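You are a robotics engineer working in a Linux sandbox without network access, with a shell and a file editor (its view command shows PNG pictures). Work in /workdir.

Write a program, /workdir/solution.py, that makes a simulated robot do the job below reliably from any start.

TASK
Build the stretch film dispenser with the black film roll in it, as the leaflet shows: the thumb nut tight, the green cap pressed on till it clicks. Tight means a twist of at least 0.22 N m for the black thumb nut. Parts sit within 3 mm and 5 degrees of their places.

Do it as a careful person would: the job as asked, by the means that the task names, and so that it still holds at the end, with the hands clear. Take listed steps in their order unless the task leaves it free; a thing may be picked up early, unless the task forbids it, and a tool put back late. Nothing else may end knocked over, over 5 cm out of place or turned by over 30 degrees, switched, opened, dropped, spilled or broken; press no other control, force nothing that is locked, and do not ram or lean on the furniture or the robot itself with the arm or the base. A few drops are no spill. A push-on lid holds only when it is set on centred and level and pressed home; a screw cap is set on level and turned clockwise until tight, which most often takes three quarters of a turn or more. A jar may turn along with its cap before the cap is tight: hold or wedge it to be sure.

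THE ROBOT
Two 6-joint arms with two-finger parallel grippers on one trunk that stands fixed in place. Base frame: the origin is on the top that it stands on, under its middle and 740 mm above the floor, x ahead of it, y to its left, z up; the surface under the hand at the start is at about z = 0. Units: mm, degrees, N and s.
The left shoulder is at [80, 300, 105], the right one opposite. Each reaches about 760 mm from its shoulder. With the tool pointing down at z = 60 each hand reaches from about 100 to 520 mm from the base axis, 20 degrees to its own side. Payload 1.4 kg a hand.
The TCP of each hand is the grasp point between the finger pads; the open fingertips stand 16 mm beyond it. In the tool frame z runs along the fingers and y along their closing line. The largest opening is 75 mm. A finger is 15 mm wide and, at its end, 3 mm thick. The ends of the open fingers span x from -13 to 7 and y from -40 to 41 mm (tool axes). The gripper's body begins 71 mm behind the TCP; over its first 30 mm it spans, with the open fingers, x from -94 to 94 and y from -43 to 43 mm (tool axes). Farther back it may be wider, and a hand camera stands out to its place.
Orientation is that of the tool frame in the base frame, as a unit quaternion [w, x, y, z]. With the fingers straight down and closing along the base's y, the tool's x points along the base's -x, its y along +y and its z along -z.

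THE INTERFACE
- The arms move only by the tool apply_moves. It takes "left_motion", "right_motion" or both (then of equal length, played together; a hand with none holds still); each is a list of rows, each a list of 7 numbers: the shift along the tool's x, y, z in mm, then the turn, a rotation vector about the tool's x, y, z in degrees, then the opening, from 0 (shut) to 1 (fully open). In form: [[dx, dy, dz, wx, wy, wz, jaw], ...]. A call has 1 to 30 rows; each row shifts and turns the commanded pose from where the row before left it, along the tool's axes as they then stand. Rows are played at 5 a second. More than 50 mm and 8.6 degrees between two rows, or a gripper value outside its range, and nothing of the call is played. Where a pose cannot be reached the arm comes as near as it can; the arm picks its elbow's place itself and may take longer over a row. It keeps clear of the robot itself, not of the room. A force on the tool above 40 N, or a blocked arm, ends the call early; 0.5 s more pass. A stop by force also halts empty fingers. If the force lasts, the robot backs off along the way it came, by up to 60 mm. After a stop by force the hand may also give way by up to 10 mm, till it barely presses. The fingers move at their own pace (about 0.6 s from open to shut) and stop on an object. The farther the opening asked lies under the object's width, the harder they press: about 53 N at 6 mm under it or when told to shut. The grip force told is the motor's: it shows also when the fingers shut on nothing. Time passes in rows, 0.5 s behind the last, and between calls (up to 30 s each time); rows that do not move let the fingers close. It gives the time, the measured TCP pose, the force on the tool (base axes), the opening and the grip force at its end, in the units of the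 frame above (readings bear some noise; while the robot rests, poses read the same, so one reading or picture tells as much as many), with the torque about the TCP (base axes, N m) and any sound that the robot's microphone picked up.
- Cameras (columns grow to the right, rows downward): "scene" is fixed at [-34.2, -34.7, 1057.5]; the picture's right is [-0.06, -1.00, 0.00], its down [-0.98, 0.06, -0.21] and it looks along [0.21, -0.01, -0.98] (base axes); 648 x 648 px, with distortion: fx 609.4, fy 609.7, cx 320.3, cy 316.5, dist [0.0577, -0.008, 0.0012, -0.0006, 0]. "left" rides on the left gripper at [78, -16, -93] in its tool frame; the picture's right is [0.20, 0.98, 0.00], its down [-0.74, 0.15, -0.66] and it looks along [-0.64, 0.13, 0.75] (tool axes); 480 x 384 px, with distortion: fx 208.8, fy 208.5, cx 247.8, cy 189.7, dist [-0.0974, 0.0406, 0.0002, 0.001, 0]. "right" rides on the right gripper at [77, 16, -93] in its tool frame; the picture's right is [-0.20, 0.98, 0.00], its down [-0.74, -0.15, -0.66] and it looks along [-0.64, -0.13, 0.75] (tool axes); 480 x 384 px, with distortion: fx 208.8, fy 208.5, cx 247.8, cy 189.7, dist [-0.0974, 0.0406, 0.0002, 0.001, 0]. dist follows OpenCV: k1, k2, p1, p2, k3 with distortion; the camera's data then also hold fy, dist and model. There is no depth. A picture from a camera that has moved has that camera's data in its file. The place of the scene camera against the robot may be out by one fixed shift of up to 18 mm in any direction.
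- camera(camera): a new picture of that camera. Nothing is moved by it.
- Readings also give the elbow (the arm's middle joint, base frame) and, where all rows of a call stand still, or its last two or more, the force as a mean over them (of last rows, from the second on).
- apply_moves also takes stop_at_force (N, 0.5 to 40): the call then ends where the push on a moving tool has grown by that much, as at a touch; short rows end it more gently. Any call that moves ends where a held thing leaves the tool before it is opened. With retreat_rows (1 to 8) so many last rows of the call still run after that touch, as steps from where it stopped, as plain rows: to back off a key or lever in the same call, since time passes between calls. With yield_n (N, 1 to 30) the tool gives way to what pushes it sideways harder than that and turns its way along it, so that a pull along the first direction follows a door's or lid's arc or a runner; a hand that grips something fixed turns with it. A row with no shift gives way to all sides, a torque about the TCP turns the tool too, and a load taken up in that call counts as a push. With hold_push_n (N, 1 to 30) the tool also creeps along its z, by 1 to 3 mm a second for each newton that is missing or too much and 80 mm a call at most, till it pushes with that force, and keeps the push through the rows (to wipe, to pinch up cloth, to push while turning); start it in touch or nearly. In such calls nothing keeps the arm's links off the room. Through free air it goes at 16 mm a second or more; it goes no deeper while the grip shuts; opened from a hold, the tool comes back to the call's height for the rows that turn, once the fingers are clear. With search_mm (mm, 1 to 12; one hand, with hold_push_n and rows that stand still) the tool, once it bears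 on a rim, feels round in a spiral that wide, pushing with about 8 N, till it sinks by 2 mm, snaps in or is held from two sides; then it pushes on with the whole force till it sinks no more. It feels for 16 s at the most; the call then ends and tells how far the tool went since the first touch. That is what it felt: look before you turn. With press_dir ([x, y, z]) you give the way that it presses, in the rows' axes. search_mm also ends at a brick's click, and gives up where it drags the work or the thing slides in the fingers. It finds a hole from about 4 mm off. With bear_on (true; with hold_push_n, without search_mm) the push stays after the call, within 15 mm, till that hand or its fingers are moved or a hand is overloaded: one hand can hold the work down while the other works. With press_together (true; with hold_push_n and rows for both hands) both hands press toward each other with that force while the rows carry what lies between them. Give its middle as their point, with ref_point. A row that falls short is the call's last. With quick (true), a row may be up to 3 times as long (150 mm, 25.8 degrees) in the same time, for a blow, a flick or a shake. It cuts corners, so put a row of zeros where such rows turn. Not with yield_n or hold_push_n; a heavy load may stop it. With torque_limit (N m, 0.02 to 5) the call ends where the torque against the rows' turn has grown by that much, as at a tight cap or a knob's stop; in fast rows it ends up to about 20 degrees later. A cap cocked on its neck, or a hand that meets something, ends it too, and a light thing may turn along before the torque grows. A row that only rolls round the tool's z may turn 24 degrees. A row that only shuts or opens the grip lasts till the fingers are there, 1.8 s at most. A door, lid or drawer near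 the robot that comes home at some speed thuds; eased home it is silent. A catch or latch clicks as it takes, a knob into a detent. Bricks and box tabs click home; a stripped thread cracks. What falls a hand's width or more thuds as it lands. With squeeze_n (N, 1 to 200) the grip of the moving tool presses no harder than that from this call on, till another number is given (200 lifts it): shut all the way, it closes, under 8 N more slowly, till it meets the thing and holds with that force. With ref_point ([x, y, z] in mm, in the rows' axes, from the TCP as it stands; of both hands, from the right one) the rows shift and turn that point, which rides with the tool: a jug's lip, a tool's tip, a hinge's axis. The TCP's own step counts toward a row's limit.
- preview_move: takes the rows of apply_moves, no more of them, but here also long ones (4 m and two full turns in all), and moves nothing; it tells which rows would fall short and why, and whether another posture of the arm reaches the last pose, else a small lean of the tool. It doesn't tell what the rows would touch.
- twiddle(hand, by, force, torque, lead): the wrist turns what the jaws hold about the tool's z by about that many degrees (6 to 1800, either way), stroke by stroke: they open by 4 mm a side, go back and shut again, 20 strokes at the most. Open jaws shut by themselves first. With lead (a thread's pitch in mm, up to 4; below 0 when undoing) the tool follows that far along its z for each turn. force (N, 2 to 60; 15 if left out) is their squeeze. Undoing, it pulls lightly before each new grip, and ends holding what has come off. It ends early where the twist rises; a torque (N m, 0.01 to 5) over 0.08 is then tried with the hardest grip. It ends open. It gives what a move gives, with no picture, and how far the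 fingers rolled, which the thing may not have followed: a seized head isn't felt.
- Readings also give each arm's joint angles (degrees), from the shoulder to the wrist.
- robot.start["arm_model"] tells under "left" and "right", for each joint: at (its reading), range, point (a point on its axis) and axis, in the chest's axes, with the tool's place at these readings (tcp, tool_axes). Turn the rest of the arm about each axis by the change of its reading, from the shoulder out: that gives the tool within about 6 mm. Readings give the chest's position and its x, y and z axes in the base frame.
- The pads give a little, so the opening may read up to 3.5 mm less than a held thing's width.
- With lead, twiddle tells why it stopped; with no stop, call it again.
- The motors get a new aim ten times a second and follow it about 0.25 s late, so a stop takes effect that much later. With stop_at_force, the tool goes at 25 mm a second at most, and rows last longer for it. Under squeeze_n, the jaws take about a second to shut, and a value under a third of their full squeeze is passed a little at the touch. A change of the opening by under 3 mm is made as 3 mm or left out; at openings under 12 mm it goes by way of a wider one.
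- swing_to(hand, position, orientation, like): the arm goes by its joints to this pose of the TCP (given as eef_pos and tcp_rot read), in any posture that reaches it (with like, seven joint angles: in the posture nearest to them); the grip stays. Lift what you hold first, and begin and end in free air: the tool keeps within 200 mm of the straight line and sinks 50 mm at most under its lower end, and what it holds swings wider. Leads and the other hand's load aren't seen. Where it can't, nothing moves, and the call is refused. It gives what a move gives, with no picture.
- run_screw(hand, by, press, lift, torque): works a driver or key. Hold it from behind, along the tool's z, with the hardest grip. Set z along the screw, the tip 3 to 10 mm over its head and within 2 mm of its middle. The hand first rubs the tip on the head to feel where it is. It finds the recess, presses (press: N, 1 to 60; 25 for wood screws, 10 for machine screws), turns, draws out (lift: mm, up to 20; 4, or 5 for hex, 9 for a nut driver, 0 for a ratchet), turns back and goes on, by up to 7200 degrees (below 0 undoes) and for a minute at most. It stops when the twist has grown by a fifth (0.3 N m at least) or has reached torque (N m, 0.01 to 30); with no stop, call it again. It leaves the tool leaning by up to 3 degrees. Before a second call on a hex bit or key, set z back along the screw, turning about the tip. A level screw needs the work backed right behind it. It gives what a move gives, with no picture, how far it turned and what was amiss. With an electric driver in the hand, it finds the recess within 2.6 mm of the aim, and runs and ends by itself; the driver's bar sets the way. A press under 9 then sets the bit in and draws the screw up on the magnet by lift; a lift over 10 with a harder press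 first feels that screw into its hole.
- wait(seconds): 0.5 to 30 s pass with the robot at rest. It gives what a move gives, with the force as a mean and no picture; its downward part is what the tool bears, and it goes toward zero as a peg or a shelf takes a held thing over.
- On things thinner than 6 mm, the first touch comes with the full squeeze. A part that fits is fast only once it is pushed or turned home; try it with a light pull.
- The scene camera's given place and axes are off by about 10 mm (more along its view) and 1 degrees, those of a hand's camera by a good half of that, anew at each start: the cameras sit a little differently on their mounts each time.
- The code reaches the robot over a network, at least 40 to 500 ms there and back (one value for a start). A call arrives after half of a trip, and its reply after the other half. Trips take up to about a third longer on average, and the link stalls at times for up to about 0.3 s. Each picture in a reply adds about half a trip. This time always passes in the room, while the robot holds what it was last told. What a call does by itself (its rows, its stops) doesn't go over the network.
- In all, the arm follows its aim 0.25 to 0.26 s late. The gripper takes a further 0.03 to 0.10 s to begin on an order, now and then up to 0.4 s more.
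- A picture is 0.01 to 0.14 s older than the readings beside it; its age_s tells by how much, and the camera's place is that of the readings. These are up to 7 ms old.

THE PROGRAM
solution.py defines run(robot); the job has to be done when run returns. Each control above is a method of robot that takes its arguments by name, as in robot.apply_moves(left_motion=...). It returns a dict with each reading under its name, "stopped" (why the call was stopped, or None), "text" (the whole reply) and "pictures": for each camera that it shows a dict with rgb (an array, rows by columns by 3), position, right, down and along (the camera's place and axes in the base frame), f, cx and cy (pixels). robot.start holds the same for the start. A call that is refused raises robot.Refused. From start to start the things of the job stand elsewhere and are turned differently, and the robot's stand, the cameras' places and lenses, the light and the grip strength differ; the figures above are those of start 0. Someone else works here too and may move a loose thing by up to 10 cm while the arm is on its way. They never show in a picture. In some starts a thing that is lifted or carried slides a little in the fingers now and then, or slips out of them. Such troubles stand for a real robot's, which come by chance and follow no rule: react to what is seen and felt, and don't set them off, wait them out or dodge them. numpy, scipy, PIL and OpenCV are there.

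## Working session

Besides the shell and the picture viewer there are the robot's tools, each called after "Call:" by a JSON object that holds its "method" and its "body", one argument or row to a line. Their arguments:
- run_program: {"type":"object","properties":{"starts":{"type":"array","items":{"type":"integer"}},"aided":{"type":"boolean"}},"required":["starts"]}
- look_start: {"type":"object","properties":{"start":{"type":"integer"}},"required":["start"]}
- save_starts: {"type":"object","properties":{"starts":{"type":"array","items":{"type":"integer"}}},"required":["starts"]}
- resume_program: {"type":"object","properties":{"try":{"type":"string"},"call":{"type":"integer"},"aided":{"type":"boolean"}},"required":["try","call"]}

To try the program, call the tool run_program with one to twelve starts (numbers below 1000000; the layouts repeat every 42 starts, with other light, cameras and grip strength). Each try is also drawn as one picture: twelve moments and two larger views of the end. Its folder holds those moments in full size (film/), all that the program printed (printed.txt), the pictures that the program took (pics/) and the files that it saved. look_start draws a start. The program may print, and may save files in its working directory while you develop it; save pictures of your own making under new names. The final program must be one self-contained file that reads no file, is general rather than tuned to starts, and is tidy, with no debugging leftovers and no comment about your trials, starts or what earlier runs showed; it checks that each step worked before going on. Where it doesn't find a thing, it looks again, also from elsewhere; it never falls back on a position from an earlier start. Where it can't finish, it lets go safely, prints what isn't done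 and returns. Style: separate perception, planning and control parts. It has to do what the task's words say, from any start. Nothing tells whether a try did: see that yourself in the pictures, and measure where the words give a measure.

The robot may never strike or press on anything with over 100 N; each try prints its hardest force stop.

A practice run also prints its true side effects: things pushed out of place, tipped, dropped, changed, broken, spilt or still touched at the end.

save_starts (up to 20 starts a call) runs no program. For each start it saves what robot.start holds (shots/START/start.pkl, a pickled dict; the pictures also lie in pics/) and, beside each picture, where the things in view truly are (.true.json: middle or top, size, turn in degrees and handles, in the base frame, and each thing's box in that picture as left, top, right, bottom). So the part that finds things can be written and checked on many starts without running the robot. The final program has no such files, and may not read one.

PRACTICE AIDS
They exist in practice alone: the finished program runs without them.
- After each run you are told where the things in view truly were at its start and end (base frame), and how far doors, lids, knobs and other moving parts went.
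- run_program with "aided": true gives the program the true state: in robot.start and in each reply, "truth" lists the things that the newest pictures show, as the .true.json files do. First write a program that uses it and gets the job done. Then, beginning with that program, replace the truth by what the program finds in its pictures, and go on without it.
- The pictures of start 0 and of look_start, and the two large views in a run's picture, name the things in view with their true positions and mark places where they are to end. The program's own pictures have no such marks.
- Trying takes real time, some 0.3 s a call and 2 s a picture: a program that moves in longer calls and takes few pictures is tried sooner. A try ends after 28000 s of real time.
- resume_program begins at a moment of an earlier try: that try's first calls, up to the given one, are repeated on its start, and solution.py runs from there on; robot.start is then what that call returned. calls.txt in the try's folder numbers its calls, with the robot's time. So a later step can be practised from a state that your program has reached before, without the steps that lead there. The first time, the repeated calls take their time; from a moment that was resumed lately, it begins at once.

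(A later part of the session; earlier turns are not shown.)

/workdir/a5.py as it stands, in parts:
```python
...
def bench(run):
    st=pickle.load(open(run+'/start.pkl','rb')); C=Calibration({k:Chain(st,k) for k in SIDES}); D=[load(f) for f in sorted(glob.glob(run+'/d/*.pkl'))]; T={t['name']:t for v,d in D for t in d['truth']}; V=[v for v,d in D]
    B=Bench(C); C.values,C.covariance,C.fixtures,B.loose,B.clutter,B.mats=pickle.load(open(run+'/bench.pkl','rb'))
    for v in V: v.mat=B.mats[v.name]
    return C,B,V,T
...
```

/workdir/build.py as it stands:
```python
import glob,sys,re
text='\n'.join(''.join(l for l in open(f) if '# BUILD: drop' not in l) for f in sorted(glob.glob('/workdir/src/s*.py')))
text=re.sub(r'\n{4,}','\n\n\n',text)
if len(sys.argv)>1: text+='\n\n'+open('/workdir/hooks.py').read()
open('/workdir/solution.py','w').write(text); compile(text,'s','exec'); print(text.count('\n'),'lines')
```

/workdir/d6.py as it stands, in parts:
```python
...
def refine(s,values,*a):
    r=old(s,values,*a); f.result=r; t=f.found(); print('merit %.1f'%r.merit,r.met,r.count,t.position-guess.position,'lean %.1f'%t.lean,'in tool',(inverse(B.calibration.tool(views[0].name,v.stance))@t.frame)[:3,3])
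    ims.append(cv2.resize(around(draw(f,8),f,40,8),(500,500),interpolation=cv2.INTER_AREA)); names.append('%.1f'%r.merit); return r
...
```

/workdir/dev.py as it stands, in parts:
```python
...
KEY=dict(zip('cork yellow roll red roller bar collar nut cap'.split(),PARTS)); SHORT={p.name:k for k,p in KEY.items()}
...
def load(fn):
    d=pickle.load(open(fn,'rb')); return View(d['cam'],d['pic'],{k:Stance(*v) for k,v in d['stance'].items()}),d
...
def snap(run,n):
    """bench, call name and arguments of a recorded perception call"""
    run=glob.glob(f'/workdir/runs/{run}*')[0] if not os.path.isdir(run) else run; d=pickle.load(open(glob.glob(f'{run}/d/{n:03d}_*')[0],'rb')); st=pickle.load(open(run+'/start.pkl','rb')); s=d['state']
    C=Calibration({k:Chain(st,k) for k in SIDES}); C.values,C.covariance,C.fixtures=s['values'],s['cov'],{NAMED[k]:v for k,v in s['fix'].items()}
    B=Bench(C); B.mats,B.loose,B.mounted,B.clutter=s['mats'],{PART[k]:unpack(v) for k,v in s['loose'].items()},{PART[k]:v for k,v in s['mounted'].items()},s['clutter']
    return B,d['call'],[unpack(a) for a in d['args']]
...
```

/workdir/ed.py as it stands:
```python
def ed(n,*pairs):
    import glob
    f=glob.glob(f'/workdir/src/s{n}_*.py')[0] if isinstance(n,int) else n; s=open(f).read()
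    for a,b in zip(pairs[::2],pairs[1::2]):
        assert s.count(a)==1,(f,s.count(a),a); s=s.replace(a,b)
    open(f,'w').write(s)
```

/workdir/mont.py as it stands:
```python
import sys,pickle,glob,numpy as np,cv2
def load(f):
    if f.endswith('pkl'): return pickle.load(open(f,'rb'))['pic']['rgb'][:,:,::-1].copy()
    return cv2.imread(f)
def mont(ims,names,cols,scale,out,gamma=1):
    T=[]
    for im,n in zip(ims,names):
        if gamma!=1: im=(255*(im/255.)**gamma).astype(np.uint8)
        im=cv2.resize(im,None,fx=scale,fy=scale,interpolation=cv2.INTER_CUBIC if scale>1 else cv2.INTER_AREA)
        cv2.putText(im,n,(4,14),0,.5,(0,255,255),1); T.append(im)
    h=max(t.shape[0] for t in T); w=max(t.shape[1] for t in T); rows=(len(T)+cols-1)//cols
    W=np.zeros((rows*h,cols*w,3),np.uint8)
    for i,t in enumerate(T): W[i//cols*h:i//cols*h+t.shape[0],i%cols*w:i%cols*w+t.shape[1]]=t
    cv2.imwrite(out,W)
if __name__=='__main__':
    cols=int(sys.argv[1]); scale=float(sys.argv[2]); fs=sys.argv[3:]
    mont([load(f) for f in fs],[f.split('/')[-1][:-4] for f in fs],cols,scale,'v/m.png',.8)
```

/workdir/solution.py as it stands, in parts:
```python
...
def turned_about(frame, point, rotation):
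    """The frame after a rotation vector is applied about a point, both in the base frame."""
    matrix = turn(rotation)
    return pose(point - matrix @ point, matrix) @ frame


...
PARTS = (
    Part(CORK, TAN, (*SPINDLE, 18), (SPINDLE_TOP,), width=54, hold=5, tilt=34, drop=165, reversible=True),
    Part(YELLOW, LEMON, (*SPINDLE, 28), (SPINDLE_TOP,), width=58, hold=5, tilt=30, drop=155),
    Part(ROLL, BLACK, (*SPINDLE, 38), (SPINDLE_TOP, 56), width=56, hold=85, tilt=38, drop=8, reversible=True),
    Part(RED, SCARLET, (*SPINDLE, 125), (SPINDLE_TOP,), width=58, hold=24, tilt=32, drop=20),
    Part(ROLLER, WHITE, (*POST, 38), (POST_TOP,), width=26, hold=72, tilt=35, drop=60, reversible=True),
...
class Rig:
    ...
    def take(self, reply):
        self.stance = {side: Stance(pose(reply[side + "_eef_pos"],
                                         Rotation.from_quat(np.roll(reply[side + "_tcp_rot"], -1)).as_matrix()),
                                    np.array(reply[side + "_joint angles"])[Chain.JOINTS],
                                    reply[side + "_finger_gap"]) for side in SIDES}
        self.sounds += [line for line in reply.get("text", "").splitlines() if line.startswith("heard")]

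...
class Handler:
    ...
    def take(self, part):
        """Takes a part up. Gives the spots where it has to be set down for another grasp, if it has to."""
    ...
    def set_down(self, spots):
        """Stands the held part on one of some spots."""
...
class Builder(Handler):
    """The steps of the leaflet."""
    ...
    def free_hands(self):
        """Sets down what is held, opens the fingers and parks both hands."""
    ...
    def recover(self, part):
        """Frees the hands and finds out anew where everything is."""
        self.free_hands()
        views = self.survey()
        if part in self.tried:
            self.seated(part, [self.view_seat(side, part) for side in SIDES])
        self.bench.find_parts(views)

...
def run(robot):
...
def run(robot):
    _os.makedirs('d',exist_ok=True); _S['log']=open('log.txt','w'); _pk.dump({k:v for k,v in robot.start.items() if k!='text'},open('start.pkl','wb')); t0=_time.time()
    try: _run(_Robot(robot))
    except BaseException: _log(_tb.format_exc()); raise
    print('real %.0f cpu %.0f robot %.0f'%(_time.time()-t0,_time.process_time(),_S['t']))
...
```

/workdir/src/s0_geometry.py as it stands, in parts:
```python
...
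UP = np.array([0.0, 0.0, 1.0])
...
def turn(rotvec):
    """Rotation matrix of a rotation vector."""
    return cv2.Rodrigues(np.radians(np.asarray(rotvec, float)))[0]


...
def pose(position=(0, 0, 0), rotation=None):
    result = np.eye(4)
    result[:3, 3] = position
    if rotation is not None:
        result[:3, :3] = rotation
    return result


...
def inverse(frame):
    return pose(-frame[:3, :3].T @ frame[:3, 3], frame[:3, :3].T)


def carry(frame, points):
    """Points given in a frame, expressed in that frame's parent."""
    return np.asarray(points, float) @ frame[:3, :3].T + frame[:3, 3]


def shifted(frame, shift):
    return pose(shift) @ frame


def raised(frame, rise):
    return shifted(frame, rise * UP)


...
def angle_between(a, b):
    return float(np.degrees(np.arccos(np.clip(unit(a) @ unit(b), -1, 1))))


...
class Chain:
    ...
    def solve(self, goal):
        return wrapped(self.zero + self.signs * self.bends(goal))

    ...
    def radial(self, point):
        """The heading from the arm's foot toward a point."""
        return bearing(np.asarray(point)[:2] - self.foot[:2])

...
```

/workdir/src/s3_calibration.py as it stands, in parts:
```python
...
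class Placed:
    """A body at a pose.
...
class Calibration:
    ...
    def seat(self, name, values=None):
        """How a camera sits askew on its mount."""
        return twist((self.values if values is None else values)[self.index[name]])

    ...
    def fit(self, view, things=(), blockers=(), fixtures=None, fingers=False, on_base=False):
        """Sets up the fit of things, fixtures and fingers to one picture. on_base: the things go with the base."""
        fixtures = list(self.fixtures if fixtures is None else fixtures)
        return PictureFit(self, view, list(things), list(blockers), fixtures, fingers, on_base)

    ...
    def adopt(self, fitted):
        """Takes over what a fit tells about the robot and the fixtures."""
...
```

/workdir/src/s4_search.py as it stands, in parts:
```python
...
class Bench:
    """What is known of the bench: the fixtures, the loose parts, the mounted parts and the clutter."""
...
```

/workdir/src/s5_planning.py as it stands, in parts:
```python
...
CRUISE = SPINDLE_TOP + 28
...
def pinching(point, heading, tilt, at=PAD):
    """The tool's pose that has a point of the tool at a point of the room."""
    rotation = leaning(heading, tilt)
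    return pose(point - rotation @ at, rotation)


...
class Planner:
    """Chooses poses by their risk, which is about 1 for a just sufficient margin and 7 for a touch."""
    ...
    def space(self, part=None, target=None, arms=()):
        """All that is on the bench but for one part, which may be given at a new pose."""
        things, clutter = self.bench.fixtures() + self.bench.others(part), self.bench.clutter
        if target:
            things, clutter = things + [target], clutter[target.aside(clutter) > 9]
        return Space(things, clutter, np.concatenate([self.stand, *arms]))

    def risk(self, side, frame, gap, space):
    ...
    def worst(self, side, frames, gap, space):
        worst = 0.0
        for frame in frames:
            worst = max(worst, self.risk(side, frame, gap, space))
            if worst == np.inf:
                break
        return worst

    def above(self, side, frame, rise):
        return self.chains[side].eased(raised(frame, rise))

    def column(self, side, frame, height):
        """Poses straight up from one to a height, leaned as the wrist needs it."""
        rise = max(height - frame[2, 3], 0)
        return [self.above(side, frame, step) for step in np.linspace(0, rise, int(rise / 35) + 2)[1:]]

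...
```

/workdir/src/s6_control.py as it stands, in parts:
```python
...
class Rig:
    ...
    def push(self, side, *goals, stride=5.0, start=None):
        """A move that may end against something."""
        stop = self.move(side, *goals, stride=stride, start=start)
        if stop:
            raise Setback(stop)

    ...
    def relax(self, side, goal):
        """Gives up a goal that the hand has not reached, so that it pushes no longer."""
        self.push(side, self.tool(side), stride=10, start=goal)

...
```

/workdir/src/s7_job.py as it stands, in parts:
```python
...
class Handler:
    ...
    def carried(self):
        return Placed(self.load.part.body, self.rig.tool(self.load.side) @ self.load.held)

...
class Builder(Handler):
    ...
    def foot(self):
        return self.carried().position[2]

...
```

```bash
cd /workdir; cp -r src keep/src_v2; ./lg 046*_77 2>/dev/null | head -5; ls runs | tail -30; for d in runs/041* runs/046*; do echo "$d: $(grep -E 'measure nut' $d/log.txt | sed -e 's/.*in base \[\([^]]*\)\].*z\([0-9.]*\) tilt.*/\1 \2/' | awk '{printf "%.1f ", $3-$4}' | cut -c1-200)"; done
```

```text
039_start4
040_start5
040_start6
041_start10
041_start14
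041_start17
041_start21
041_start22
041_start26
041_start33
041_start7
042_start0
042_start22
042_start26
042_start33
043_start22
044_start22
045_start22
046_start14
046_start33
046_start42
046_start45
046_start46
046_start47
046_start50
046_start65
046_start77
046_start79
046_start80
046_start81
runs/041_start10: 1.3 2.5 2.3 2.0 1.0 1.3 1.1 1.0 1.0 2.1 1.8 2.3 1.6 1.1 1.8 1.9 2.1 1.5 1.1 1.7 1.6 1.8 1.4 1.4 1.3 
runs/041_start14: 2.5 1.7 3.0 1.3 1.3 2.4 1.9 2.6 1.1 2.4 2.3 3.0 2.3 1.9 2.3 1.9 2.7 2.3 1.7 2.0 1.7 2.1 1.7 2.0 1.8 
runs/041_start17: 1.1 1.1 1.0 1.1 1.6 1.1 1.7 2.1 1.7 2.3 1.8 2.6 2.6 1.7 2.5 1.4 2.6 1.6 1.8 2.1 1.7 2.1 1.8 1.7 1.6 
runs/041_start21: 1.6 2.1 2.6 2.2 1.4 1.2 1.0 1.2 1.2 1.8 1.1 2.1 1.7 1.2 1.8 1.3 1.9 1.5 0.9 1.5 1.3 1.8 1.5 1.3 1.1 
runs/041_start22: 0.2 -0.1 0.9 0.6 1.0 0.7 0.9 0.5 1.1 1.1 1.4 1.4 1.8 1.3 0.5 0.1 0.9 1.3 1.2 0.6 1.4 0.7 1.3 0.7 0.6 0.5 
runs/041_start26: 1.1 0.7 0.6 0.9 0.7 1.1 1.9 1.1 1.7 1.5 1.1 3.1 1.2 2.5 2.9 2.1 2.7 2.5 2.0 2.6 2.2 2.6 2.0 2.2 2.4 
runs/041_start33: 
runs/041_start7: 1.9 1.5 0.9 1.3 2.0 1.9 2.0 3.1 2.8 3.2 2.8 3.4 3.0 2.5 3.0 2.6 3.4 2.6 2.3 3.1 2.5 2.9 2.8 1.5 2.7 
runs/046_start14: 1.9 3.3 2.8 1.7 1.1 2.7 2.3 2.4 2.1 2.9 2.5 3.0 2.7 2.0 2.8 2.1 2.9 2.2 1.9 2.2 2.2 1.5 2.3 2.3 1.7 
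runs/046_start33: 1.5 1.3 0.8 1.3 1.6 2.6 2.1 3.0 2.5 2.7 2.4 2.8 2.3 2.1 2.5 2.1 2.8 2.2 1.9 2.5 2.0 2.6 2.1 1.9 1.7 
runs/046_start42: 0.9 2.2 1.0 1.7 1.6 1.8 1.8 2.8 1.6 2.1 1.7 2.2 1.7 1.1 1.9 1.1 1.8 1.4 0.7 1.4 0.9 1.4 0.8 0.9 0.9 
runs/046_start45: 0.8 1.6 0.8 0.9 1.0 1.3 0.9 1.4 1.5 1.8 1.3 1.9 1.3 0.9 1.7 1.2 1.7 1.5 1.2 1.5 1.2 1.8 1.0 1.2 1.0 
runs/046_start46: 1.4 2.6 1.9 1.6 1.3 2.5 1.9 2.9 2.5 2.8 2.4 3.0 2.6 2.1 2.4 2.5 2.8 2.5 2.0 2.5 1.0 2.9 2.3 2.0 1.0 
runs/046_start47: 1.0 1.1 0.4 1.3 1.8 1.7 1.6 2.2 1.5 2.0 1.9 2.3 2.1 1.4 2.2 1.8 2.2 1.9 1.5 1.8 1.5 1.9 1.6 1.1 1.4 
runs/046_start50: 1.6 1.3 1.7 1.2 3.9 1.2 1.7 1.1 1.4 1.6 1.2 2.0 1.7 2.4 1.6 1.3 1.6 1.7 2.4 1.8 1.5 2.0 1.4 2.3 1.7 1.4 1.3 
runs/046_start65: 0.9 1.9 1.1 1.5 2.3 1.7 1.8 2.1 1.1 2.1 1.7 2.4 1.9 1.5 2.2 1.6 2.1 2.1 2.0 1.9 1.5 2.7 1.7 1.6 1.6 
runs/046_start77: 
runs/046_start79: 1.0 1.7 1.3 1.2 1.4 1.7 1.7 2.0 1.7 2.0 1.9 2.4 2.0 1.3 2.2 1.6 2.0 1.8 1.3 1.8 1.7 1.8 1.6 1.5 1.5 
runs/046_start80: 1.6 1.8 1.5 1.6 2.9 1.3 0.3 1.6 1.1 1.6 1.1 1.8 1.8 0.9 1.4 0.8 1.6 1.3 0.4 1.0 0.6 1.2 0.8 0.8 0.8 
runs/046_start81: 0.9 1.7 1.0 0.8 3.7 1.2 1.9 1.8 1.8 2.4 2.3 2.7 2.5 2.7 2.3 2.6 2.4 2.1 2.7 1.9 1.0 3.0 0.9 3.1 1.5 1.2 1.4 
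```

```bash
cd /workdir; python3 - <<'E'
from ed import ed
ed(2,'''        return max((self.refine(start, spreads) for start in starts), key=lambda fit: fit.merit)''',
'''        fits = [self.refine(start, spreads) for start in starts] + [self.refine(self.mean, spreads[1:])]
        return max(fits, key=lambda fit: fit.merit)''')
ed(4,'''            if thing.support > self.HELD:
                self.calibration.adopt(fit)
                guess =''','''            if thing.support > (self.CLEAR if seen else self.HELD):
                self.calibration.adopt(fit)
                guess =''',
'''            best = other if other.evidence > best.evidence + 1 else best''','''            best = other if other.evidence > best.evidence + 3 else best''')
ed(7,'''                if self.foot() < entry - 2.5:
                    self.rig.relax(side, aim)
                    return
            self.rig.push(side, raised(hover, 2), start=aim)
''','''                if self.foot() < entry - 2.5:
                    break
            if self.foot() < entry - 2.5 and self.off_seat(part, self.carried()) < 6.5:
                self.rig.relax(side, aim)
                return
            self.rig.push(side, raised(hover, 2), start=aim)
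''',
'''    def align(self, yaw, height, probe):''','''    def off_seat(self, part, thing):
        """How far a part's foot is from the upright line through its seat."""
        return np.linalg.norm((thing.position - carry(self.bench.base, part.seat))[:2])

    def align(self, yaw, height, probe):''',
'''        if thing and thing.support > Bench.CLEAR:
            frame = inverse(self.bench.base) @ thing.frame
            if frame[2, 3] < part.seat[2] + 3.5:
''','''        if thing and thing.support > Bench.CLEAR and self.off_seat(part, thing) < 2.5:
            frame = inverse(self.bench.base) @ thing.frame
            if frame[2, 3] < part.seat[2] + 5:
''',
'NUT_HOME + 3:','NUT_HOME + 4.5:',
'aim = raised(touch, 6)','aim = raised(touch, 12)')
E
cat /tmp/bash_jobs.1000/6df05e361504/stdout; cat /tmp/bash_jobs.1000/6df05e361504/rc; d=runs/046_start77; ./lg 046_start77 | grep -A40 "= collar" | cut -c1-200
```

```text
 534 899 attempt =========== collar True 6s
 537 909 veto left hand would fall short: row 14 (row 14: the arm would meet the other arm; short by 8.0 mm and 0.0 degrees; no clear posture reaches the last pose 
 538 909 veto left hand would fall short: row 14 (row 14: the arm would meet the other arm; short by 8.0 mm and 0.0 degrees; no clear posture reaches the last pose 
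 539 909 veto left hand would fall short: row 13, 14 (row 13: the arm would meet the other arm; short by 8.0 mm and 0.0 degrees; no clear posture reaches the last p
 540 909 veto left hand would fall short: row 13, 14 (row 13: the arm would meet the other arm; short by 8.0 mm and 0.0 degrees; no clear posture reaches the last p
 541 909 veto left hand would fall short: row 13, 14 (row 13: the arm would meet the other arm; short by 33.0 mm and 0.0 degrees; no clear posture reaches the last 
 542 909 veto left hand would fall short: row 14, 15 (row 14: the arm would meet the other arm; short by 34.0 mm and 0.0 degrees; no clear posture reaches the last 
 543 909 veto left hand would fall short: row 13, 14 (row 13: the arm would meet the other arm; short by 31.0 mm and 0.0 degrees; no clear posture reaches the last 
 544 909 veto left hand would fall short: row 13, 14 (row 13: the arm would meet the other arm; short by 33.0 mm and 0.0 degrees; no clear posture reaches the last 
 545 909 veto left hand would fall short: row 13, 14, 15 (row 13: the arm would meet the other arm; short by 20.0 mm and 0.0 degrees; no clear posture reaches the l
 546 909 veto left hand would fall short: row 13, 14 (row 13: the arm would meet the other arm; short by 15.0 mm and 0.0 degrees; no clear posture reaches the last 
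 547 909 veto left hand would fall short: row 13, 14 (row 13: the arm would meet the other arm; short by 31.0 mm and 0.0 degrees; no clear posture reaches the last 
 548 909 veto left hand would fall short: row 14, 15 (row 14: the arm would meet the other arm; short by 34.0 mm and 0.0 degrees; no clear posture reaches the last 
 549 909 veto left hand would fall short: row 13, 14, 15 (row 13: the arm would meet the other arm; short by 20.0 mm and 0.0 degrees; no clear posture reaches the l
 550 909 veto left hand would fall short: row 13, 14 (row 13: the arm would meet the other arm; short by 15.0 mm and 0.0 degrees; no clear posture reaches the last 
 551 909 veto left hand would fall short: row 13, 14, 15 (row 13: the arm would meet the other arm; short by 8.0 mm and 0.0 degrees; no clear posture reaches the la
 552 909 veto left hand would fall short: row 13, 14, 15 (row 13: the arm would meet the other arm; short by 33.0 mm and 0.0 degrees; no clear posture reaches the l
 553 909 veto left hand would fall short: row 13, 14, 15 (row 13: the arm would meet the other arm; short by 8.0 mm and 0.0 degrees; no clear posture reaches the la
 554 909 veto left hand would fall short: row 13, 14, 15 (row 13: the arm would meet the other arm; short by 33.0 mm and 0.0 degrees; no clear posture reaches the l
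 555 909 veto left hand would fall short: row 14, 15, 16 (row 14: the arm would meet the other arm; short by 4.0 mm and 0.0 degrees; no clear posture reaches the la
 556 909 veto left hand would fall short: row 14, 15, 16 (row 14: the arm would meet the other arm; short by 4.0 mm and 0.0 degrees; no clear posture reaches the la
 557 909 veto left hand would fall short: row 13, 14, 15, 16 (row 13: the arm would meet the other arm; short by 6.0 mm and 0.0 degrees; no clear posture reaches th
 558 909 veto right hand would fall short: row 9, 10, 11, 12 (row 9: the arm would meet the robot's body; short by 22.0 mm and 0.0 degrees; no clear posture reaches
 559 909 veto right hand would fall short: row 12, 13, 14 (row 12: the arm would meet the robot's body; short by 33.0 mm and 0.0 degrees; no clear posture reaches t
 560 909 veto right hand would fall short: row 9, 10, 11, 12 (row 9: the arm would meet the robot's body; short by 22.0 mm and 0.0 degrees; no clear posture reaches
 561 909 veto right hand would fall short: row 12, 13, 14 (row 12: the arm would meet the robot's body; short by 33.0 mm and 0.0 degrees; no clear posture reaches t
 562 909 veto right hand would fall short: row 5, 6, 7, 8, 9, 10, 11, 12, 13, 14, 15, 16, 17, 18, 19, 20 (row 5: joint 4 at its end (1 is at the shoulder); short by
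 563 909 veto right hand would fall short: row 9, 10, 11, 12 (row 9: the arm would meet the robot's body; short by 33.0 mm and 0.0 degrees; no clear posture reaches
 564 909 veto right hand would fall short: row 5, 6, 7, 8, 9, 10, 11, 12, 13, 14, 15, 16, 17, 18, 19, 20 (row 5: joint 4 at its end (1 is at the shoulder); short by
 565 909 veto right hand would fall short: row 9, 10, 11, 12 (row 9: the arm would meet the robot's body; short by 33.0 mm and 0.0 degrees; no clear posture reaches
 566 909 veto right hand would fall short: row 7, 8, 9, 10, 11, 12, 13, 14, 15, 16, 17, 18, 19, 20, 21, 22, 23, 24 (row 7: joint 2 at its end (1 is at the shoulder)
 567 909 veto right hand would fall short: row 7, 8, 9, 10, 11, 12, 13, 14, 15, 16, 17, 18, 19, 20, 21, 22, 23, 24 (row 7: joint 2 at its end (1 is at the shoulder)
 568 909 veto left hand would fall short: row 15, 16, 17 (row 15: the arm would meet the other arm; short by 25.0 mm and 0.0 degrees; no clear posture reaches the l
 569 909 veto left hand would fall short: row 13, 14, 15, 16 (row 13: the arm would meet the other arm; short by 6.0 mm and 0.0 degrees; no clear posture reaches th
 570 909 veto left hand would fall short: row 15, 16, 17 (row 15: the arm would meet the other arm; short by 25.0 mm and 0.0 degrees; no clear posture reaches the l
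 577 909 veto left hand would fall short: row 14 (row 14: the arm would meet the other arm; short by 8.0 mm and 0.0 degrees; no clear posture reaches the last pose 
 578 909 veto left hand would fall short: row 14 (row 14: the arm would meet the other arm; short by 8.0 mm and 0.0 degrees; no clear posture reaches the last pose 
 579 909 veto left hand would fall short: row 13, 14 (row 13: the arm would meet the other arm; short by 8.0 mm and 0.0 degrees; no clear posture reaches the last p
 580 909 veto left hand would fall short: row 13, 14 (row 13: the arm would meet the other arm; short by 8.0 mm and 0.0 degrees; no clear posture reaches the last p
 581 909 veto left hand would fall short: row 13, 14 (row 13: the arm would meet the other arm; short by 33.0 mm and 0.0 degrees; no clear posture reaches the last 
 583 909 veto left hand would fall short: row 14, 15 (row 14: the arm would meet the other arm; short by 34.0 mm and 0.0 degrees; no clear posture reaches the last cat: /tmp/bash_jobs.1000/6df05e361504/rc: No such file or directory
```

Call:
{"method": "look_start", "body": {
  "start": 77
}}

```text
t: 0.0
left_eef_pos: [397.0, 296.6, 123.7]
left_tcp_rot: [-0.007, 0.0, 1.0, -0.003]
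left_force: [0.1, -0.2, 0.3]
left_wrist_torque: [-0.01, -0.02, -0.03]
left_finger_gap: 75.0
left_finger_force: 0.0
left_joint angles: [0.4, 25.3, 0.0, 74.0, 81.5, 89.7, 0.4]
left_elbow: [193.0, 299.1, 344.0]
right_eef_pos: [305.0, -297.0, 125.9]
right_tcp_rot: [-0.007, -0.001, 1.0, 0.002]
right_force: [0.1, -0.1, -0.2]
right_wrist_torque: [0.0, 0.0, -0.03]
right_finger_gap: 75.0
right_finger_force: 0.1
right_joint angles: [0.5, 4.4, 0.0, 100.0, 76.4, 89.8, 0.4]
right_elbow: [100.1, -300.0, 368.1]
chest position: [0.2, 0.0, 104.9]
chest axes: [[1.0, 0.0, 0.0], [0.0, 1.0, 0.0], [0.0, 0.0, 1.0]]
pictures: runs/047_start77/pics/000_scene.png, runs/047_start77/pics/000_right.png, runs/047_start77/pics/000_left.png
```

```bash
cd /workdir; ./lg 046_start77 537 600 | grep -v "left hand" | cut -c1-130 | tail -32; grep -c . runs/046_start77/log.txt; cat c5.py a7.py; ls runs/046_start77/d | tail -5
```

```text
 558 909 veto right hand would fall short: row 9, 10, 11, 12 (row 9: the arm would meet the robot's body; short by 22.0 mm and 0.0
 559 909 veto right hand would fall short: row 12, 13, 14 (row 12: the arm would meet the robot's body; short by 33.0 mm and 0.0 d
 560 909 veto right hand would fall short: row 9, 10, 11, 12 (row 9: the arm would meet the robot's body; short by 22.0 mm and 0.0
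 561 909 veto right hand would fall short: row 12, 13, 14 (row 12: the arm would meet the robot's body; short by 33.0 mm and 0.0 d
 562 909 veto right hand would fall short: row 5, 6, 7, 8, 9, 10, 11, 12, 13, 14, 15, 16, 17, 18, 19, 20 (row 5: joint 4 at its en
 563 909 veto right hand would fall short: row 9, 10, 11, 12 (row 9: the arm would meet the robot's body; short by 33.0 mm and 0.0
 564 909 veto right hand would fall short: row 5, 6, 7, 8, 9, 10, 11, 12, 13, 14, 15, 16, 17, 18, 19, 20 (row 5: joint 4 at its en
 565 909 veto right hand would fall short: row 9, 10, 11, 12 (row 9: the arm would meet the robot's body; short by 33.0 mm and 0.0
 566 909 veto right hand would fall short: row 7, 8, 9, 10, 11, 12, 13, 14, 15, 16, 17, 18, 19, 20, 21, 22, 23, 24 (row 7: joint 2
 567 909 veto right hand would fall short: row 7, 8, 9, 10, 11, 12, 13, 14, 15, 16, 17, 18, 19, 20, 21, 22, 23, 24 (row 7: joint 2
 585 909 plan_fetch nut right cost 4.9 tilt 14 head -30 gap 58 DETOUR 10s
 589 951 #75 examine nut moved [-8.8 1. 3.4] lean 0 sup 0.98 rel [-139.9 -295.] truth [-134. -295.] z0.0 tilt0 2.3s
 590 951 veto right hand would fall short: row 4, 5, 6, 7, 8, 9, 10, 11, 12, 13, 14, 15, 16, 17, 18, 19, 20, 21 (row 4: joint 4 at
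 591 951 veto right hand would fall short: row 9, 10, 11, 12 (row 9: the arm would meet the robot's body; short by 21.0 mm and 0.0
 592 951 veto right hand would fall short: row 4, 5, 6, 7, 8, 9, 10, 11, 12, 13, 14, 15, 16, 17, 18, 19, 20, 21 (row 4: joint 4 at
 593 951 veto right hand would fall short: row 9, 10, 11, 12 (row 9: the arm would meet the robot's body; short by 21.0 mm and 0.0
 594 951 veto right hand would fall short: row 4, 5, 6, 7, 8, 9, 10, 11, 12, 13, 14, 15, 16, 17, 18, 19 (row 4: joint 4 at its end
 595 951 veto right hand would fall short: row 4, 5, 6, 7, 8, 9, 10, 11, 12, 13, 14, 15, 16, 17, 18, 19 (row 4: joint 4 at its end
 599 951 veto right hand would fall short: row 9 (row 9: the arm would meet the robot's body; short by 28.0 mm and 0.0 degrees; no
 600 951 veto right hand would fall short: row 9 (row 9: the arm would meet the robot's body; short by 28.0 mm and 0.0 degrees; no
458
from dev import *
for n in (97,98):
    B,call,(v,part,g,doubt)=snap('039_start4',n); r=B.examine(v,part,Placed(part.body,pose((*g.middle[:2],0))),doubt); print(g.axis,r.axis)
from multiprocessing import Pool
def go(x):
    k,lean,head,xy=x; B,_,_=snap('040_start6',1); B.loose={}; p=KEY[k]; P=Planner(B.calibration.chains,B,lambda *a:True); out=f'{k} {lean} {head} {xy}:'; t0=time.time()
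    B.mounted={q:twist([*q.seat,0,0,90]) for q in PARTS[:PARTS.index(p)]}
    th=Placed(p.body,pose((*xy,0))@resting(p.body,lean,head))
    for i in range(4):
        B.loose[p]=th; g,spots=P.fetching(p,th)
        if g.side is None: out+=' NONE'; break
        out+=f' {g.side[0]} cost {g.cost:.1f} tilt {grip_tilt(g.held):.0f}'
        if not spots: break
        c,f=P.setting_down(g.side,p,g.held,spots,P.space(p)); q=Placed(p.body,f@g.held); L=p.body.leans[np.abs(p.body.leans-q.lean).argmin()]; out+=f' -> {q.middle[:2].round()} lean {q.lean:.0f}>{L:.0f} |'
        th=Placed(p.body,pose((*q.middle[:2],0))@resting(p.body,L,bearing(q.axis)))
    return out+' %.0fs'%(time.time()-t0)
X=[(k,l,h,xy) for k,ls in (('cap',(90,153,180)),('yellow',(124,180)),('red',(56,180)),('nut',(35,180)),('roll',(90,)),('roller',(90,)),('collar',(90,))) for l in ls for h,xy in ((30,(420,-150)),(200,(180,90)))]
for s in Pool(2).imap(go,X): print(s,flush=True)
from dev import *
from multiprocessing import Pool
def truth(n):
    T={}
    for f in glob.glob(f'shots/{n}/pics/000_*.true.json'):
        for t in json.load(open(f))['things']: T[t['name'] if t['name'] in SHORT else t['name']+str(t['centre'])]=t
    return T
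def go(n):
    st=pickle.load(open(f'shots/{n}/start.pkl','rb')); C=Calibration({k:Chain(st,k) for k in SIDES}); B=Bench(C); T=truth(n); r=T[ROLLER.name]['centre']; b=np.array([r[0]-83,r[1]+260,0.]); b[:2]=np.round(b[:2]/5)*5
    C.set_fixture(BASE,pose(b)); C.set_fixture(BOARD,pose(b+[25,-215,0])); P=Planner(C.chains,B,lambda *a:True); cl=[]
    for x,y,rad,h in [(90,275,27,85),(140,355,27,85),(40,355,27,85),(-25,285,13,18),(-45,355,13,18)]:
        cl+=[(b[0]+x+i,b[1]+y+j,z) for i in range(-27,28,6) for j in range(-27,28,6) for z in range(6,h+12,12) if np.hypot(i,j)<rad]
    cl+=[(b[0]+268+i,b[1]+j,z) for i in range(0,60,6) for j in range(-170,170,6) for z in range(6,160,12)]; B.clutter=np.array(cl)
    for p in PARTS:
        t=T.get(p.name)
        if t: c=np.array(t['centre'],float); B.loose[p]=Placed(p.body,pose(c*(1,1,0))@resting(p.body,t['tilt'] if t['tilt']>10 else 0,t['yaw']+(90*(t['tilt']>10)),max(0,t['foot_top_z'][0])))
    out=f'{n:2d}'; t0=time.time()
    for k,p in KEY.items():
        if p not in B.loose: continue
        g,spots=P.fetching(p,B.loose[p])
        if spots:
            c,f=P.setting_down(g.side,p,g.held,spots,P.space(p)); q=(f@g.held); out+=f' DETOUR({g.side[0]},{g.cost:.1f},{q[:2,3].round()},lean{angle_between(q[:3,2],UP):.0f})'
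            g,spots=P.fetching(p,Placed(p.body,pose(q[:3,3]*(1,1,0))))
        if g.side is None: out+=f' {k}:NONE'; continue
        m=P.mounting(g.side,p,g.held,P.space(p)); busy=[P.over_seat(p,g.held,m.yaw,h) for h in (CRUISE,p.entries[0],m.release)]
        lo=P.lookout(other_side(g.side),carry(B.base,p.seat),busy,release_gap(p),p); tilt=np.degrees(np.arctan2(-g.held[0,2],-g.held[2,2]))
        out+=f' {k}:{g.side[0]}{tilt:.0f},{g.cost:.1f}'+('!!' if g.cost>6 else '')+(f'+{m.release-p.seat[2]:.0f}' if m.release>p.seat[2] else '')+('X' if lo is None else '')
        del B.loose[p]; B.mounted[p]=twist([*p.seat,0,0,90])
        if k=='nut': s=[P.stroke(sd,p,carry(B.base,(0,43,200)),54) for sd in SIDES]; out+='[%s]'%','.join(str(0 if x[2] is None else 6*len(x[2])) for x in s)
    print(out,'%.0fs'%(time.time()-t0),flush=True)
if __name__=='__main__': Pool(2).map(go,[int(a) for a in sys.argv[1:]] or range(40),1)
077_find_parts.pkl
078_examine.pkl
079_find_fixtures.pkl
080_find_parts.pkl
081_examine.pkl
```

View /workdir/runs/047_start77/pics/000_scene.png

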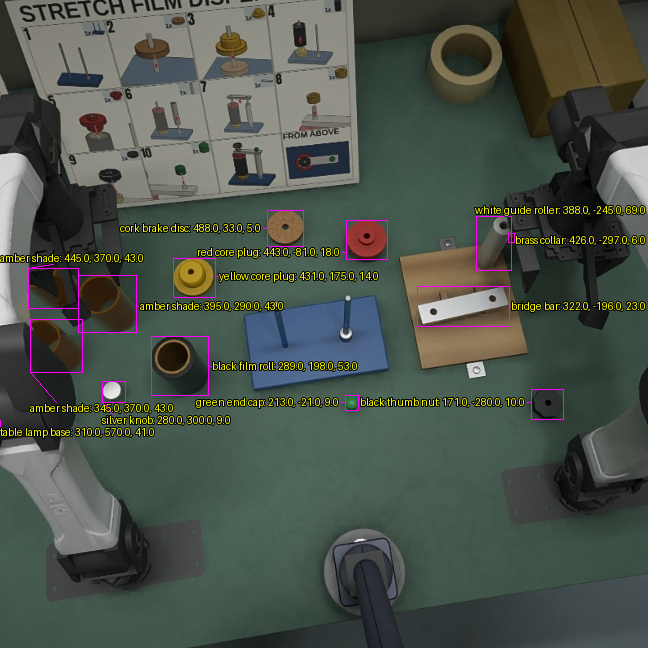

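```bash
cat /tmp/bash_jobs.1000/6df05e361504/stdout; cd /workdir; python3 - <<'E'
import pickle
st=pickle.load(open('runs/046_start77/start.pkl','rb'))
print(st['arm_model']['right'])
E
```

```text
held cork   n 62 none0 mean[0.  0.3 1.4] sd[0.5 0.4 0.6] h95 1.1 | own mean[0.9 0.1 1. ] sd[0.8 0.8 0.8] | sup5 0.67 leanerr 0.9 
held yellow n 66 none0 mean[0.1 0.4 1.9] sd[0.5 0.3 0.5] h95 1.1 | own mean[0.4 0.3 1.7] sd[0.6 0.7 0.9] | sup5 0.73 leanerr 0.7 
held roll   n104 none0 mean[-0.1  0.4  1.6] sd[0.4 0.6 0.7] h95 1.5 | own mean[0.3 0.1 1.3] sd[0.7 0.8 0.8] | sup5 0.73 leanerr 0.5 
held red    n 69 none0 mean[-0.3  0.   1. ] sd[0.5 0.6 0.6] h95 1.5 | own mean[-0.8 -0.1  1.3] sd[0.5 1.  0.8] | sup5 0.73 leanerr 0.5 
held roller n 57 none0 mean[ 0.6 -0.2  0.7] sd[0.4 0.4 0.5] h95 1.3 | own mean[ 0.4 -0.5  0.8] sd[0.5 0.5 0.5] | sup5 0.74 leanerr 0.4 
held bar    n115 none0 mean[-0.5  0.2  0.9] sd[0.5 1.4 0.7] h95 3.1 | own mean[-0.6 -1.1  1.2] sd[0.5 0.8 0.8] | sup5 0.69 leanerr 0.9 046/77#52:5.1 046/77#51:5.0 041/7#54:4.6 046/77#62:3.7
held collar n 61 none0 mean[-0.1  0.   0.7] sd[2.3 1.1 1.2] h95 7.0 | own mean[-0.3 -0.1  0.8] sd[2.3 1.1 1.2] | sup5 0.55 leanerr 38.4 046/45#64:7.6 046/45#63:7.4 046/45#62:7.3 046/45#60:7.0
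held nut    n344 none0 mean[-0.   0.   1.6] sd[0.4 0.8 0.7] h95 1.0 | own mean[-0.   0.1  1.5] sd[0.7 0.9 0.8] | sup5 0.69 leanerr 0.5 041/14#65:12.9
held cap    n 55 none0 mean[ 0.6 -0.3  0.7] sd[1.1 1.2 0.8] h95 3.7 | own mean[ 0.7 -0.3  0.7] sd[1.1 1.2 0.8] | sup5 0.77 leanerr 1.3 041/17#104:4.2 041/17#98:4.1 041/17#100:3.7 041/17#103:3.7
seat cork   n 20 none0 mean[-0.   0.6 -0.1] sd[0.3 0.4 0.7] h95 1.1 | own mean[-0.4  0.6  0.3] sd[0.2 0.3 0.3] | sup5 0.83 leanerr 0.1 
seat yellow n 20 none0 mean[0.1 0.4 0.9] sd[0.4 0.4 0.6] h95 1.1 | own mean[0.1 0.5 1.6] sd[0.5 0.4 0.4] | sup5 0.89 leanerr 0.2 
seat roll   n 19 none0 mean[-0.   0.4  0.2] sd[0.3 0.5 0.5] h95 1.1 | own mean[-0.6  0.7  0.9] sd[0.3 0.5 0.6] | sup5 0.77 leanerr 0.1 
seat red    n 19 none0 mean[-0.3  0.3 -0.2] sd[0.5 0.5 0.4] h95 1.3 | own mean[-0.3  0.4 -0.3] sd[0.5 0.5 0.5] | sup5 0.80 leanerr 0.2 
seat roller n 19 none0 mean[ 0.1 -0.2 -0.4] sd[0.3 0.4 0.4] h95 0.8 | own mean[-0.3 -0.4 -0.6] sd[0.4 0.4 0.3] | sup5 0.80 leanerr 0.2 
seat bar    n 19 none0 mean[-0.4 -0.3  0.2] sd[0.3 0.9 0.8] h95 1.9 | own mean[-0.3  0.1 -0.8] sd[0.3 0.6 0.8] | sup5 0.85 leanerr 0.2 046/79#56:2.7
seat collar n 20 none0 mean[-1.  -0.4  0.3] sd[2.8 2.3 0.7] h95 10.1 | own mean[-1.3 -0.4  0.6] sd[3.5 2.5 1. ] | sup5 0.71 leanerr 39.3 046/45#67:13.4 046/45#65:9.9
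seat nut    n 45 none0 mean[ 0.  -0.   1.5] sd[0.2 0.5 0.6] h95 1.0 | own mean[ 0.  -0.1  1.5] sd[0.2 0.5 0.7] | sup5 0.72 leanerr 0.2 
seat cap    n 23 none0 mean[ 0.2 -0.9 -0.1] sd[0.3 0.3 0.5] h95 1.4 | own mean[ 0.2 -0.9 -0.2] sd[0.2 0.2 0.4] | sup5 0.82 leanerr 0.5 
{'at': [0.49, 4.41, 0.0, 99.98, 76.45, 89.75, 0.4], 'range': [[-148.0, 173.0], [-88.0, 118.0], [0.0, 0.0], [2.0, 175.0], [-88.0, 88.0], [2.0, 178.0], [-118.0, 118.0]], 'point': [[60.0, -300.0, -40.9], [80.0, -299.8, 0.0], [80.0, -299.8, 0.0], [100.3, -299.6, 263.3], [352.5, -297.5, 260.5], [390.9, -297.2, 185.9], [350.9, -297.4, 151.2]], 'axis': [[0.0, 0.0, 1.0], [-0.0086, 1.0, 0.0], [0.0, 0.0, 0.0], [-0.0086, 1.0, 0.0], [-0.0086, 1.0, 0.0], [-0.9999, -0.0086, 0.0146], [-0.0146, 0.0042, -0.9999]], 'slides': [False, False, False, False, False, False, False], 'tcp': [305.0, -296.9, 20.9], 'tool_axes': [[-0.9999, -0.0015, 0.0146], [-0.0015, 1.0, 0.0042], [-0.0146, 0.0042, -0.9999]]}
```

```bash
cd /workdir; export OMP_NUM_THREADS=1 OPENBLAS_NUM_THREADS=1; cat > d7.py <<'E'
from dev import *
B,call,a=snap('046_start77',75); P=Planner(B.calibration.chains,B,lambda *a:True); p=KEY['nut']
th=Placed(p.body,pose((165,-280,0))); B.loose[p]=th; sp=P.space(p,th); ch=P.chains['right']
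print('radial',ch.radial(th.position), B.calibration.values[B.calibration.index['right arm']])
print('    ',' '.join('%9d'%h for h in range(-105,120,15)))
for tilt in (28,21,14,2,-6,-12,-18,-24,-30):
    row=[]
    for h in range(-105,120,15):
        f=pinching(carry(th.frame,p.hold*UP),h,tilt); r=P.risk('right',f,50,sp); w=P.worst('right',P.column('right',f,CRUISE+20),50,sp)
        row.append('%4.1f/%4.1f'%(min(r,99),min(w,99)))
    print('%4d'%tilt,' '.join(row))
E
python3 d7.py
```

```text
radial 10.804394597539243 [-0.69 -0.51 -1.48  2.14  0.02  0.82  0.49  0.99 -0.52 -0.52 -0.38 -1.57]
          -105       -90       -75       -60       -45       -30       -15         0        15        30        45        60        75        90       105
  28 99.0/99.0 99.0/99.0 99.0/99.0 99.0/99.0 99.0/99.0 99.0/99.0 99.0/99.0 99.0/99.0 99.0/99.0 99.0/99.0 99.0/99.0 99.0/99.0 99.0/99.0 99.0/99.0 99.0/99.0
  21 99.0/99.0 99.0/99.0 99.0/99.0 99.0/99.0 99.0/99.0 79.5/99.0 99.0/99.0 99.0/99.0 99.0/99.0 99.0/99.0 99.0/99.0 99.0/99.0 99.0/99.0 99.0/99.0 99.0/99.0
  14 99.0/99.0 99.0/99.0 99.0/99.0 99.0/99.0 99.0/85.2 16.7/ 8.5 49.0/19.4 99.0/99.0 99.0/99.0 99.0/99.0 99.0/99.0 71.0/34.0 99.0/99.0 99.0/99.0 99.0/99.0
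   2 99.0/99.0 99.0/99.0 99.0/99.0 99.0/99.0 11.0/99.0  1.0/99.0 78.0/99.0 99.0/99.0 99.0/99.0 99.0/99.0 99.0/99.0 13.5/99.0 45.3/99.0 99.0/99.0 99.0/99.0
  -6 99.0/99.0 99.0/99.0 99.0/99.0 21.8/99.0  1.7/99.0  0.8/99.0 37.6/99.0 99.0/99.0 99.0/99.0 99.0/99.0 99.0/99.0 24.5/99.0  6.6/99.0 84.9/99.0 99.0/99.0
 -12 99.0/99.0 99.0/99.0 80.2/99.0  5.5/99.0  0.8/99.0  1.0/99.0 32.5/99.0 99.0/99.0 99.0/99.0 99.0/99.0 99.0/99.0 50.3/99.0  1.7/99.0 26.6/99.0 99.0/99.0
 -18 99.0/99.0 99.0/99.0 26.9/99.0  1.5/99.0  0.7/99.0  1.0/99.0 18.3/99.0 99.0/99.0 99.0/99.0 99.0/99.0 99.0/99.0 66.6/99.0  2.9/99.0  7.6/99.0 99.0/99.0
 -24 99.0/99.0 99.0/99.0  7.9/99.0  0.6/99.0  0.6/99.0  0.8/99.0  7.1/99.0 78.1/99.0 99.0/99.0 99.0/99.0 99.0/99.0 56.0/99.0  5.0/99.0  2.3/99.0 42.2/99.0
 -30 99.0/99.0 49.8/99.0  2.3/99.0  0.5/99.0  0.6/99.0  0.6/99.0  2.2/99.0 12.6/99.0 50.3/85.1 99.0/99.0 84.7/99.0 30.8/99.0  6.4/99.0  1.4/99.0 14.1/99.0
```

```bash
cd /workdir; export OMP_NUM_THREADS=1 OPENBLAS_NUM_THREADS=1; cat >> d7.py <<'E'
for tilt,h in ((-12,-45),(-24,-45),(2,-30)):
  f=pinching(carry(th.frame,p.hold*UP),h,tilt); out=turn(ch.radial(th.position)*UP)[:,0]; print(tilt,h)
  for rise in range(0,250,30):
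    g=P.above('right',f,rise)
    print(rise,ch.solve(g).round(),'%3.0f'%angle_between(g[:3,2],f[:3,2]),' '.join('%4.1f(%2.0f)'%(min(99,P.risk('right',q:=P.above('right',shifted(f,s*out),rise),50,sp)),angle_between(q[:3,2],f[:3,2])) for s in (0,15,30,45,60,80,100,120)))
E
python3 d7.py | tail -30
```

```text
-12 -45
0 [-13. -15. 144.  60.  84.  31.]   0  0.8( 0) 87.8( 0) 99.0( 0)  1.0( 0)  1.1( 0)  1.1( 0)  1.1( 0)  1.1( 0)
30 [-13. -18. 139.  69.  84.  31.]   0  0.2( 0)  0.0( 0)  0.0( 0)  0.0( 0)  0.0( 0)  0.0( 0)  0.0( 0)  0.0( 0)
60 [-13. -20. 133.  76.  84.  31.]   0  0.0( 0)  0.0( 0)  0.0( 0)  0.0( 0)  0.0( 0)  0.0( 0)  0.0( 0)  0.0( 0)
90 [-15. -24. 128.  82.  82.  30.]   4  0.2( 4)  0.2( 0)  0.1( 0)  0.1( 0)  0.0( 0)  0.0( 0)  0.0( 0)  0.0( 0)
120 [-33. -43. 130.  82.  67.  12.]  30  0.4(30)  0.2(17)  0.2(13)  0.2(10)  0.2( 7)  0.2( 6)  0.2( 5)  0.2( 4)
150 [ -5.  10. 108. 113.  91.  44.]  42 99.0(42) 99.0(66)  0.2(27)  0.2(22)  0.2(18)  0.2(16)  0.2(14)  0.2(13)
180 [-11. -13. 103. 106.  86.  34.]   7 99.0( 7) 99.0(34)  0.2(47)  0.2(33)  0.2(29)  0.2(25)  0.2(22)  0.2(21)
210 [-13. -16.  96. 110.  84.  31.]   0 99.0( 0) 99.0( 5) 99.0(39)  0.2(46)  0.2(38)  0.2(33)  0.2(30)  0.2(28)
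240 [-13. -13.  86. 117.  84.  31.]   0 99.0( 0) 99.0( 0) 99.0( 7) 99.0(80)  0.2(48)  0.2(41)  0.2(38)  0.1(35)
-24 -45
0 [-18.  -1. 140.  63.  79.  25.]   0  0.6( 0) 96.1( 0) 99.0( 0)  1.2( 0)  1.7( 0)  1.7( 0)  1.7( 0)  1.7( 0)
30 [-18.  -5. 135.  71.  79.  25.]   0  0.0( 0)  0.0( 0)  0.0( 0)  0.0( 0)  0.0( 0)  0.0( 0)  0.0( 0)  0.0( 0)
60 [-18.  -8. 131.  79.  79.  25.]   0  0.0( 0)  0.0( 0)  0.0( 0)  0.0( 0)  0.0( 0)  0.0( 0)  0.0( 0)  0.0( 0)
90 [-24. -21. 129.  82.  74.  17.]  14  0.2(14)  0.2( 9)  0.2( 6)  0.2( 5)  0.2( 4)  0.2( 3)  0.2( 4)  0.2( 4)
120 [-14.  60. 126. 120.  89.  65.] 105 99.0(105)  0.3(31)  0.2(23)  0.2(19)  0.2(16)  0.2(14)  0.2(13)  0.2(12)
150 [-14.  -0. 110. 106.  83.  32.]  16 99.0(16) 99.0(56)  0.4(46)  0.2(33)  0.2(28)  0.2(24)  0.2(22)  0.2(21)
180 [-18. -10. 105. 107.  79.  25.]   0 99.0( 0) 99.0( 8) 99.0(41)  0.2(51)  0.2(40)  0.2(34)  0.2(31)  0.2(29)
210 [-18.  -9.  97. 114.  79.  25.]   0 99.0( 0) 99.0( 0) 99.0( 5) 99.0(46)  0.2(53)  0.2(44)  0.2(39)  0.2(36)
240 [-18.  -7.  87. 121.  79.  25.]   0 99.0( 0) 99.0( 0) 99.0( 0) 99.0( 7) 99.0(105)  0.2(53)  0.2(47)  0.2(43)
2 -30
0 [  0. -28. 149.  58.  91.  30.]   0  1.0( 0) 20.4( 0)  7.7( 0)  0.0( 0)  0.6( 0)  0.7( 0)  0.7( 0)  0.7( 0)
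30 [  0. -30. 142.  66.  91.  30.]   0  0.4( 0)  0.0( 0)  0.0( 0)  0.0( 0)  0.0( 0)  0.0( 0)  0.0( 0)  0.0( 0)
60 [  0. -31. 136.  73.  91.  30.]   0  0.0( 0)  0.0( 0)  0.0( 0)  0.0( 0)  0.0( 0)  0.0( 0)  0.0( 0)  0.0( 0)
90 [  0. -31. 129.  80.  91.  30.]   0  0.0( 0)  0.0( 0)  0.0( 0)  0.0( 0)  0.0( 0)  0.0( 0)  0.0( 0)  0.0( 0)
120 [ -3. -39. 125.  82.  89.  28.]  10  0.2(10)  0.2( 5)  0.2( 2)  0.1( 0)  0.1( 0)  0.0( 0)  0.0( 0)  0.0( 0)
150 [-10. -48. 122.  82.  83.  22.]  24  0.2(24)  0.2(18)  0.2(14)  0.2(11)  0.2( 8)  0.2( 6)  0.2( 5)  0.2( 4)
180 [-118.   81.  173.   82.   61.  174.] 142 99.0(142)  0.2(28)  0.2(23)  0.2(20)  0.2(17)  0.2(15)  0.2(13)  0.2(12)
210 [-98.  93. 178.  80.  60. 150.] 147 99.0(147)  0.2(38)  0.2(32)  0.2(28)  0.2(26)  0.1(23)  0.2(21)  0.1(19)
240 [-97.  98. 180.  79.  73. 148.] 160 99.0(160) 99.0(159)  0.2(40)  0.2(36)  0.2(33)  0.2(30)  0.1(28)  0.1(26)
```

```bash
cd /workdir; export OMP_NUM_THREADS=1 OPENBLAS_NUM_THREADS=1; python3 - <<'E'
from ed import ed
ed(0,'''    LEAST_BEND = 20.0
''','''    LEAST_BEND = 20.0
    LEAST_REACH = 130.0
''',
'''        """The pose, drawn in as far as the elbow needs it and leaned outward as far as the wrist needs it."""''',
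'''        """The pose, drawn in as far as the elbow needs it and leaned or moved outward as far as the wrist needs it."""''',
'''        for _ in range(24):
            joints = self.solve(frame)
            excess = joints[3] - self.limits[3, 1] + room
            if excess > 0.2:
                frame = turned_about(frame, frame[:3, 3], -min(excess, 15) * across)
''','''        for _ in range(40):
            joints = self.solve(frame)
            excess = joints[3] - self.limits[3, 1] + room
            if excess > 0.2 and (carry(frame, self.wrist) - self.foot) @ outward < self.LEAST_REACH:
                frame = shifted(frame, 8 * outward)
            elif excess > 0.2:
                frame = turned_about(frame, frame[:3, 3], -min(excess, 8) * across)
''')
ed(5,'(0, 7, 14, -7, -14, -26, -40))','(0, 7, 14, -7, -14, -26, -40, -52))')
E
python3 d7.py | head -12; cat > xrun.py <<'E'
# xrun.py : dev build plus another run() from stdin
import sys,os
os.system('python3 build.py dev'); s=open('solution.py').read(); open('solution.py','w').write(s+'\n'+sys.stdin.read())
E
python3 xrun.py <<'E'
def _run(robot):
    b=Builder(robot); p=PARTS[7]; b.recover(p)
    for i in range(3):
        spots=b.take(p)
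        if spots is None: break
        b.set_down(spots)
    b.free_hands()
E
```

```text
radial 10.804394597539243 [-0.69 -0.51 -1.48  2.14  0.02  0.82  0.49  0.99 -0.52 -0.52 -0.38 -1.57]
          -105       -90       -75       -60       -45       -30       -15         0        15        30        45        60        75        90       105
  28 99.0/99.0 99.0/99.0 99.0/99.0 99.0/99.0 99.0/99.0 99.0/99.0 99.0/29.2 99.0/99.0 99.0/99.0 99.0/99.0 99.0/88.8 99.0/99.0 99.0/99.0 99.0/99.0 99.0/99.0
  21 99.0/99.0 99.0/84.2 99.0/99.0 99.0/99.0 99.0/99.0 79.5/50.9 99.0/22.6 99.0/99.0 99.0/99.0 99.0/99.0 99.0/99.0 99.0/99.0 99.0/99.0 99.0/99.0 99.0/94.4
  14 99.0/99.0 99.0/99.0 99.0/99.0 99.0/99.0 99.0/85.2 16.7/ 8.5 49.0/19.4 99.0/99.0 99.0/99.0 99.0/99.0 99.0/99.0 71.0/34.0 99.0/99.0 99.0/99.0 99.0/99.0
   2 99.0/99.0 99.0/99.0 99.0/99.0 99.0/49.0 11.0/ 5.1  1.0/ 0.3 78.0/31.0 99.0/99.0 99.0/99.0 99.0/99.0 99.0/99.0 13.5/ 6.2 45.3/19.9 99.0/99.0 99.0/99.0
  -6 99.0/99.0 99.0/99.0 99.0/96.5 21.8/11.9  1.7/ 0.7  0.8/ 0.2 37.6/18.0 99.0/99.0 99.0/99.0 99.0/99.0 99.0/99.0 24.5/11.6  6.6/ 3.7 84.9/43.5 99.0/99.0
 -12 99.0/99.0 99.0/99.0 80.2/55.6  5.5/ 3.8  0.8/ 0.2  1.0/ 0.2 32.5/ 8.0 99.0/99.0 99.0/99.0 99.0/99.0 99.0/99.0 50.3/12.0  1.7/ 1.0 26.6/18.7 99.0/99.0
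 -18 99.0/99.0 99.0/99.0 26.9/28.1  1.5/ 1.2  0.7/ 0.2  1.0/ 0.2 18.3/ 4.0 99.0/73.7 99.0/99.0 99.0/99.0 99.0/99.0 66.6/11.7  2.9/ 0.5  7.6/ 7.4 99.0/99.0
 -24 99.0/99.0 99.0/99.0  7.9/12.7  0.6/ 0.4  0.6/ 0.2  0.8/ 0.6  7.1/ 3.4 78.1/42.3 99.0/99.0 99.0/99.0 99.0/99.0 56.0/39.0  5.0/ 1.9  2.3/ 2.7 42.2/76.8
 -30 99.0/99.0 49.8/99.0  2.3/ 5.1  0.5/ 0.2  0.6/ 0.4  0.6/ 2.8  2.2/ 5.6 12.6/19.1 50.3/85.1 99.0/99.0 84.7/99.0 30.8/99.0  6.4/ 5.1  1.4/ 0.9 14.1/41.5
-12 -45
2299 lines
```

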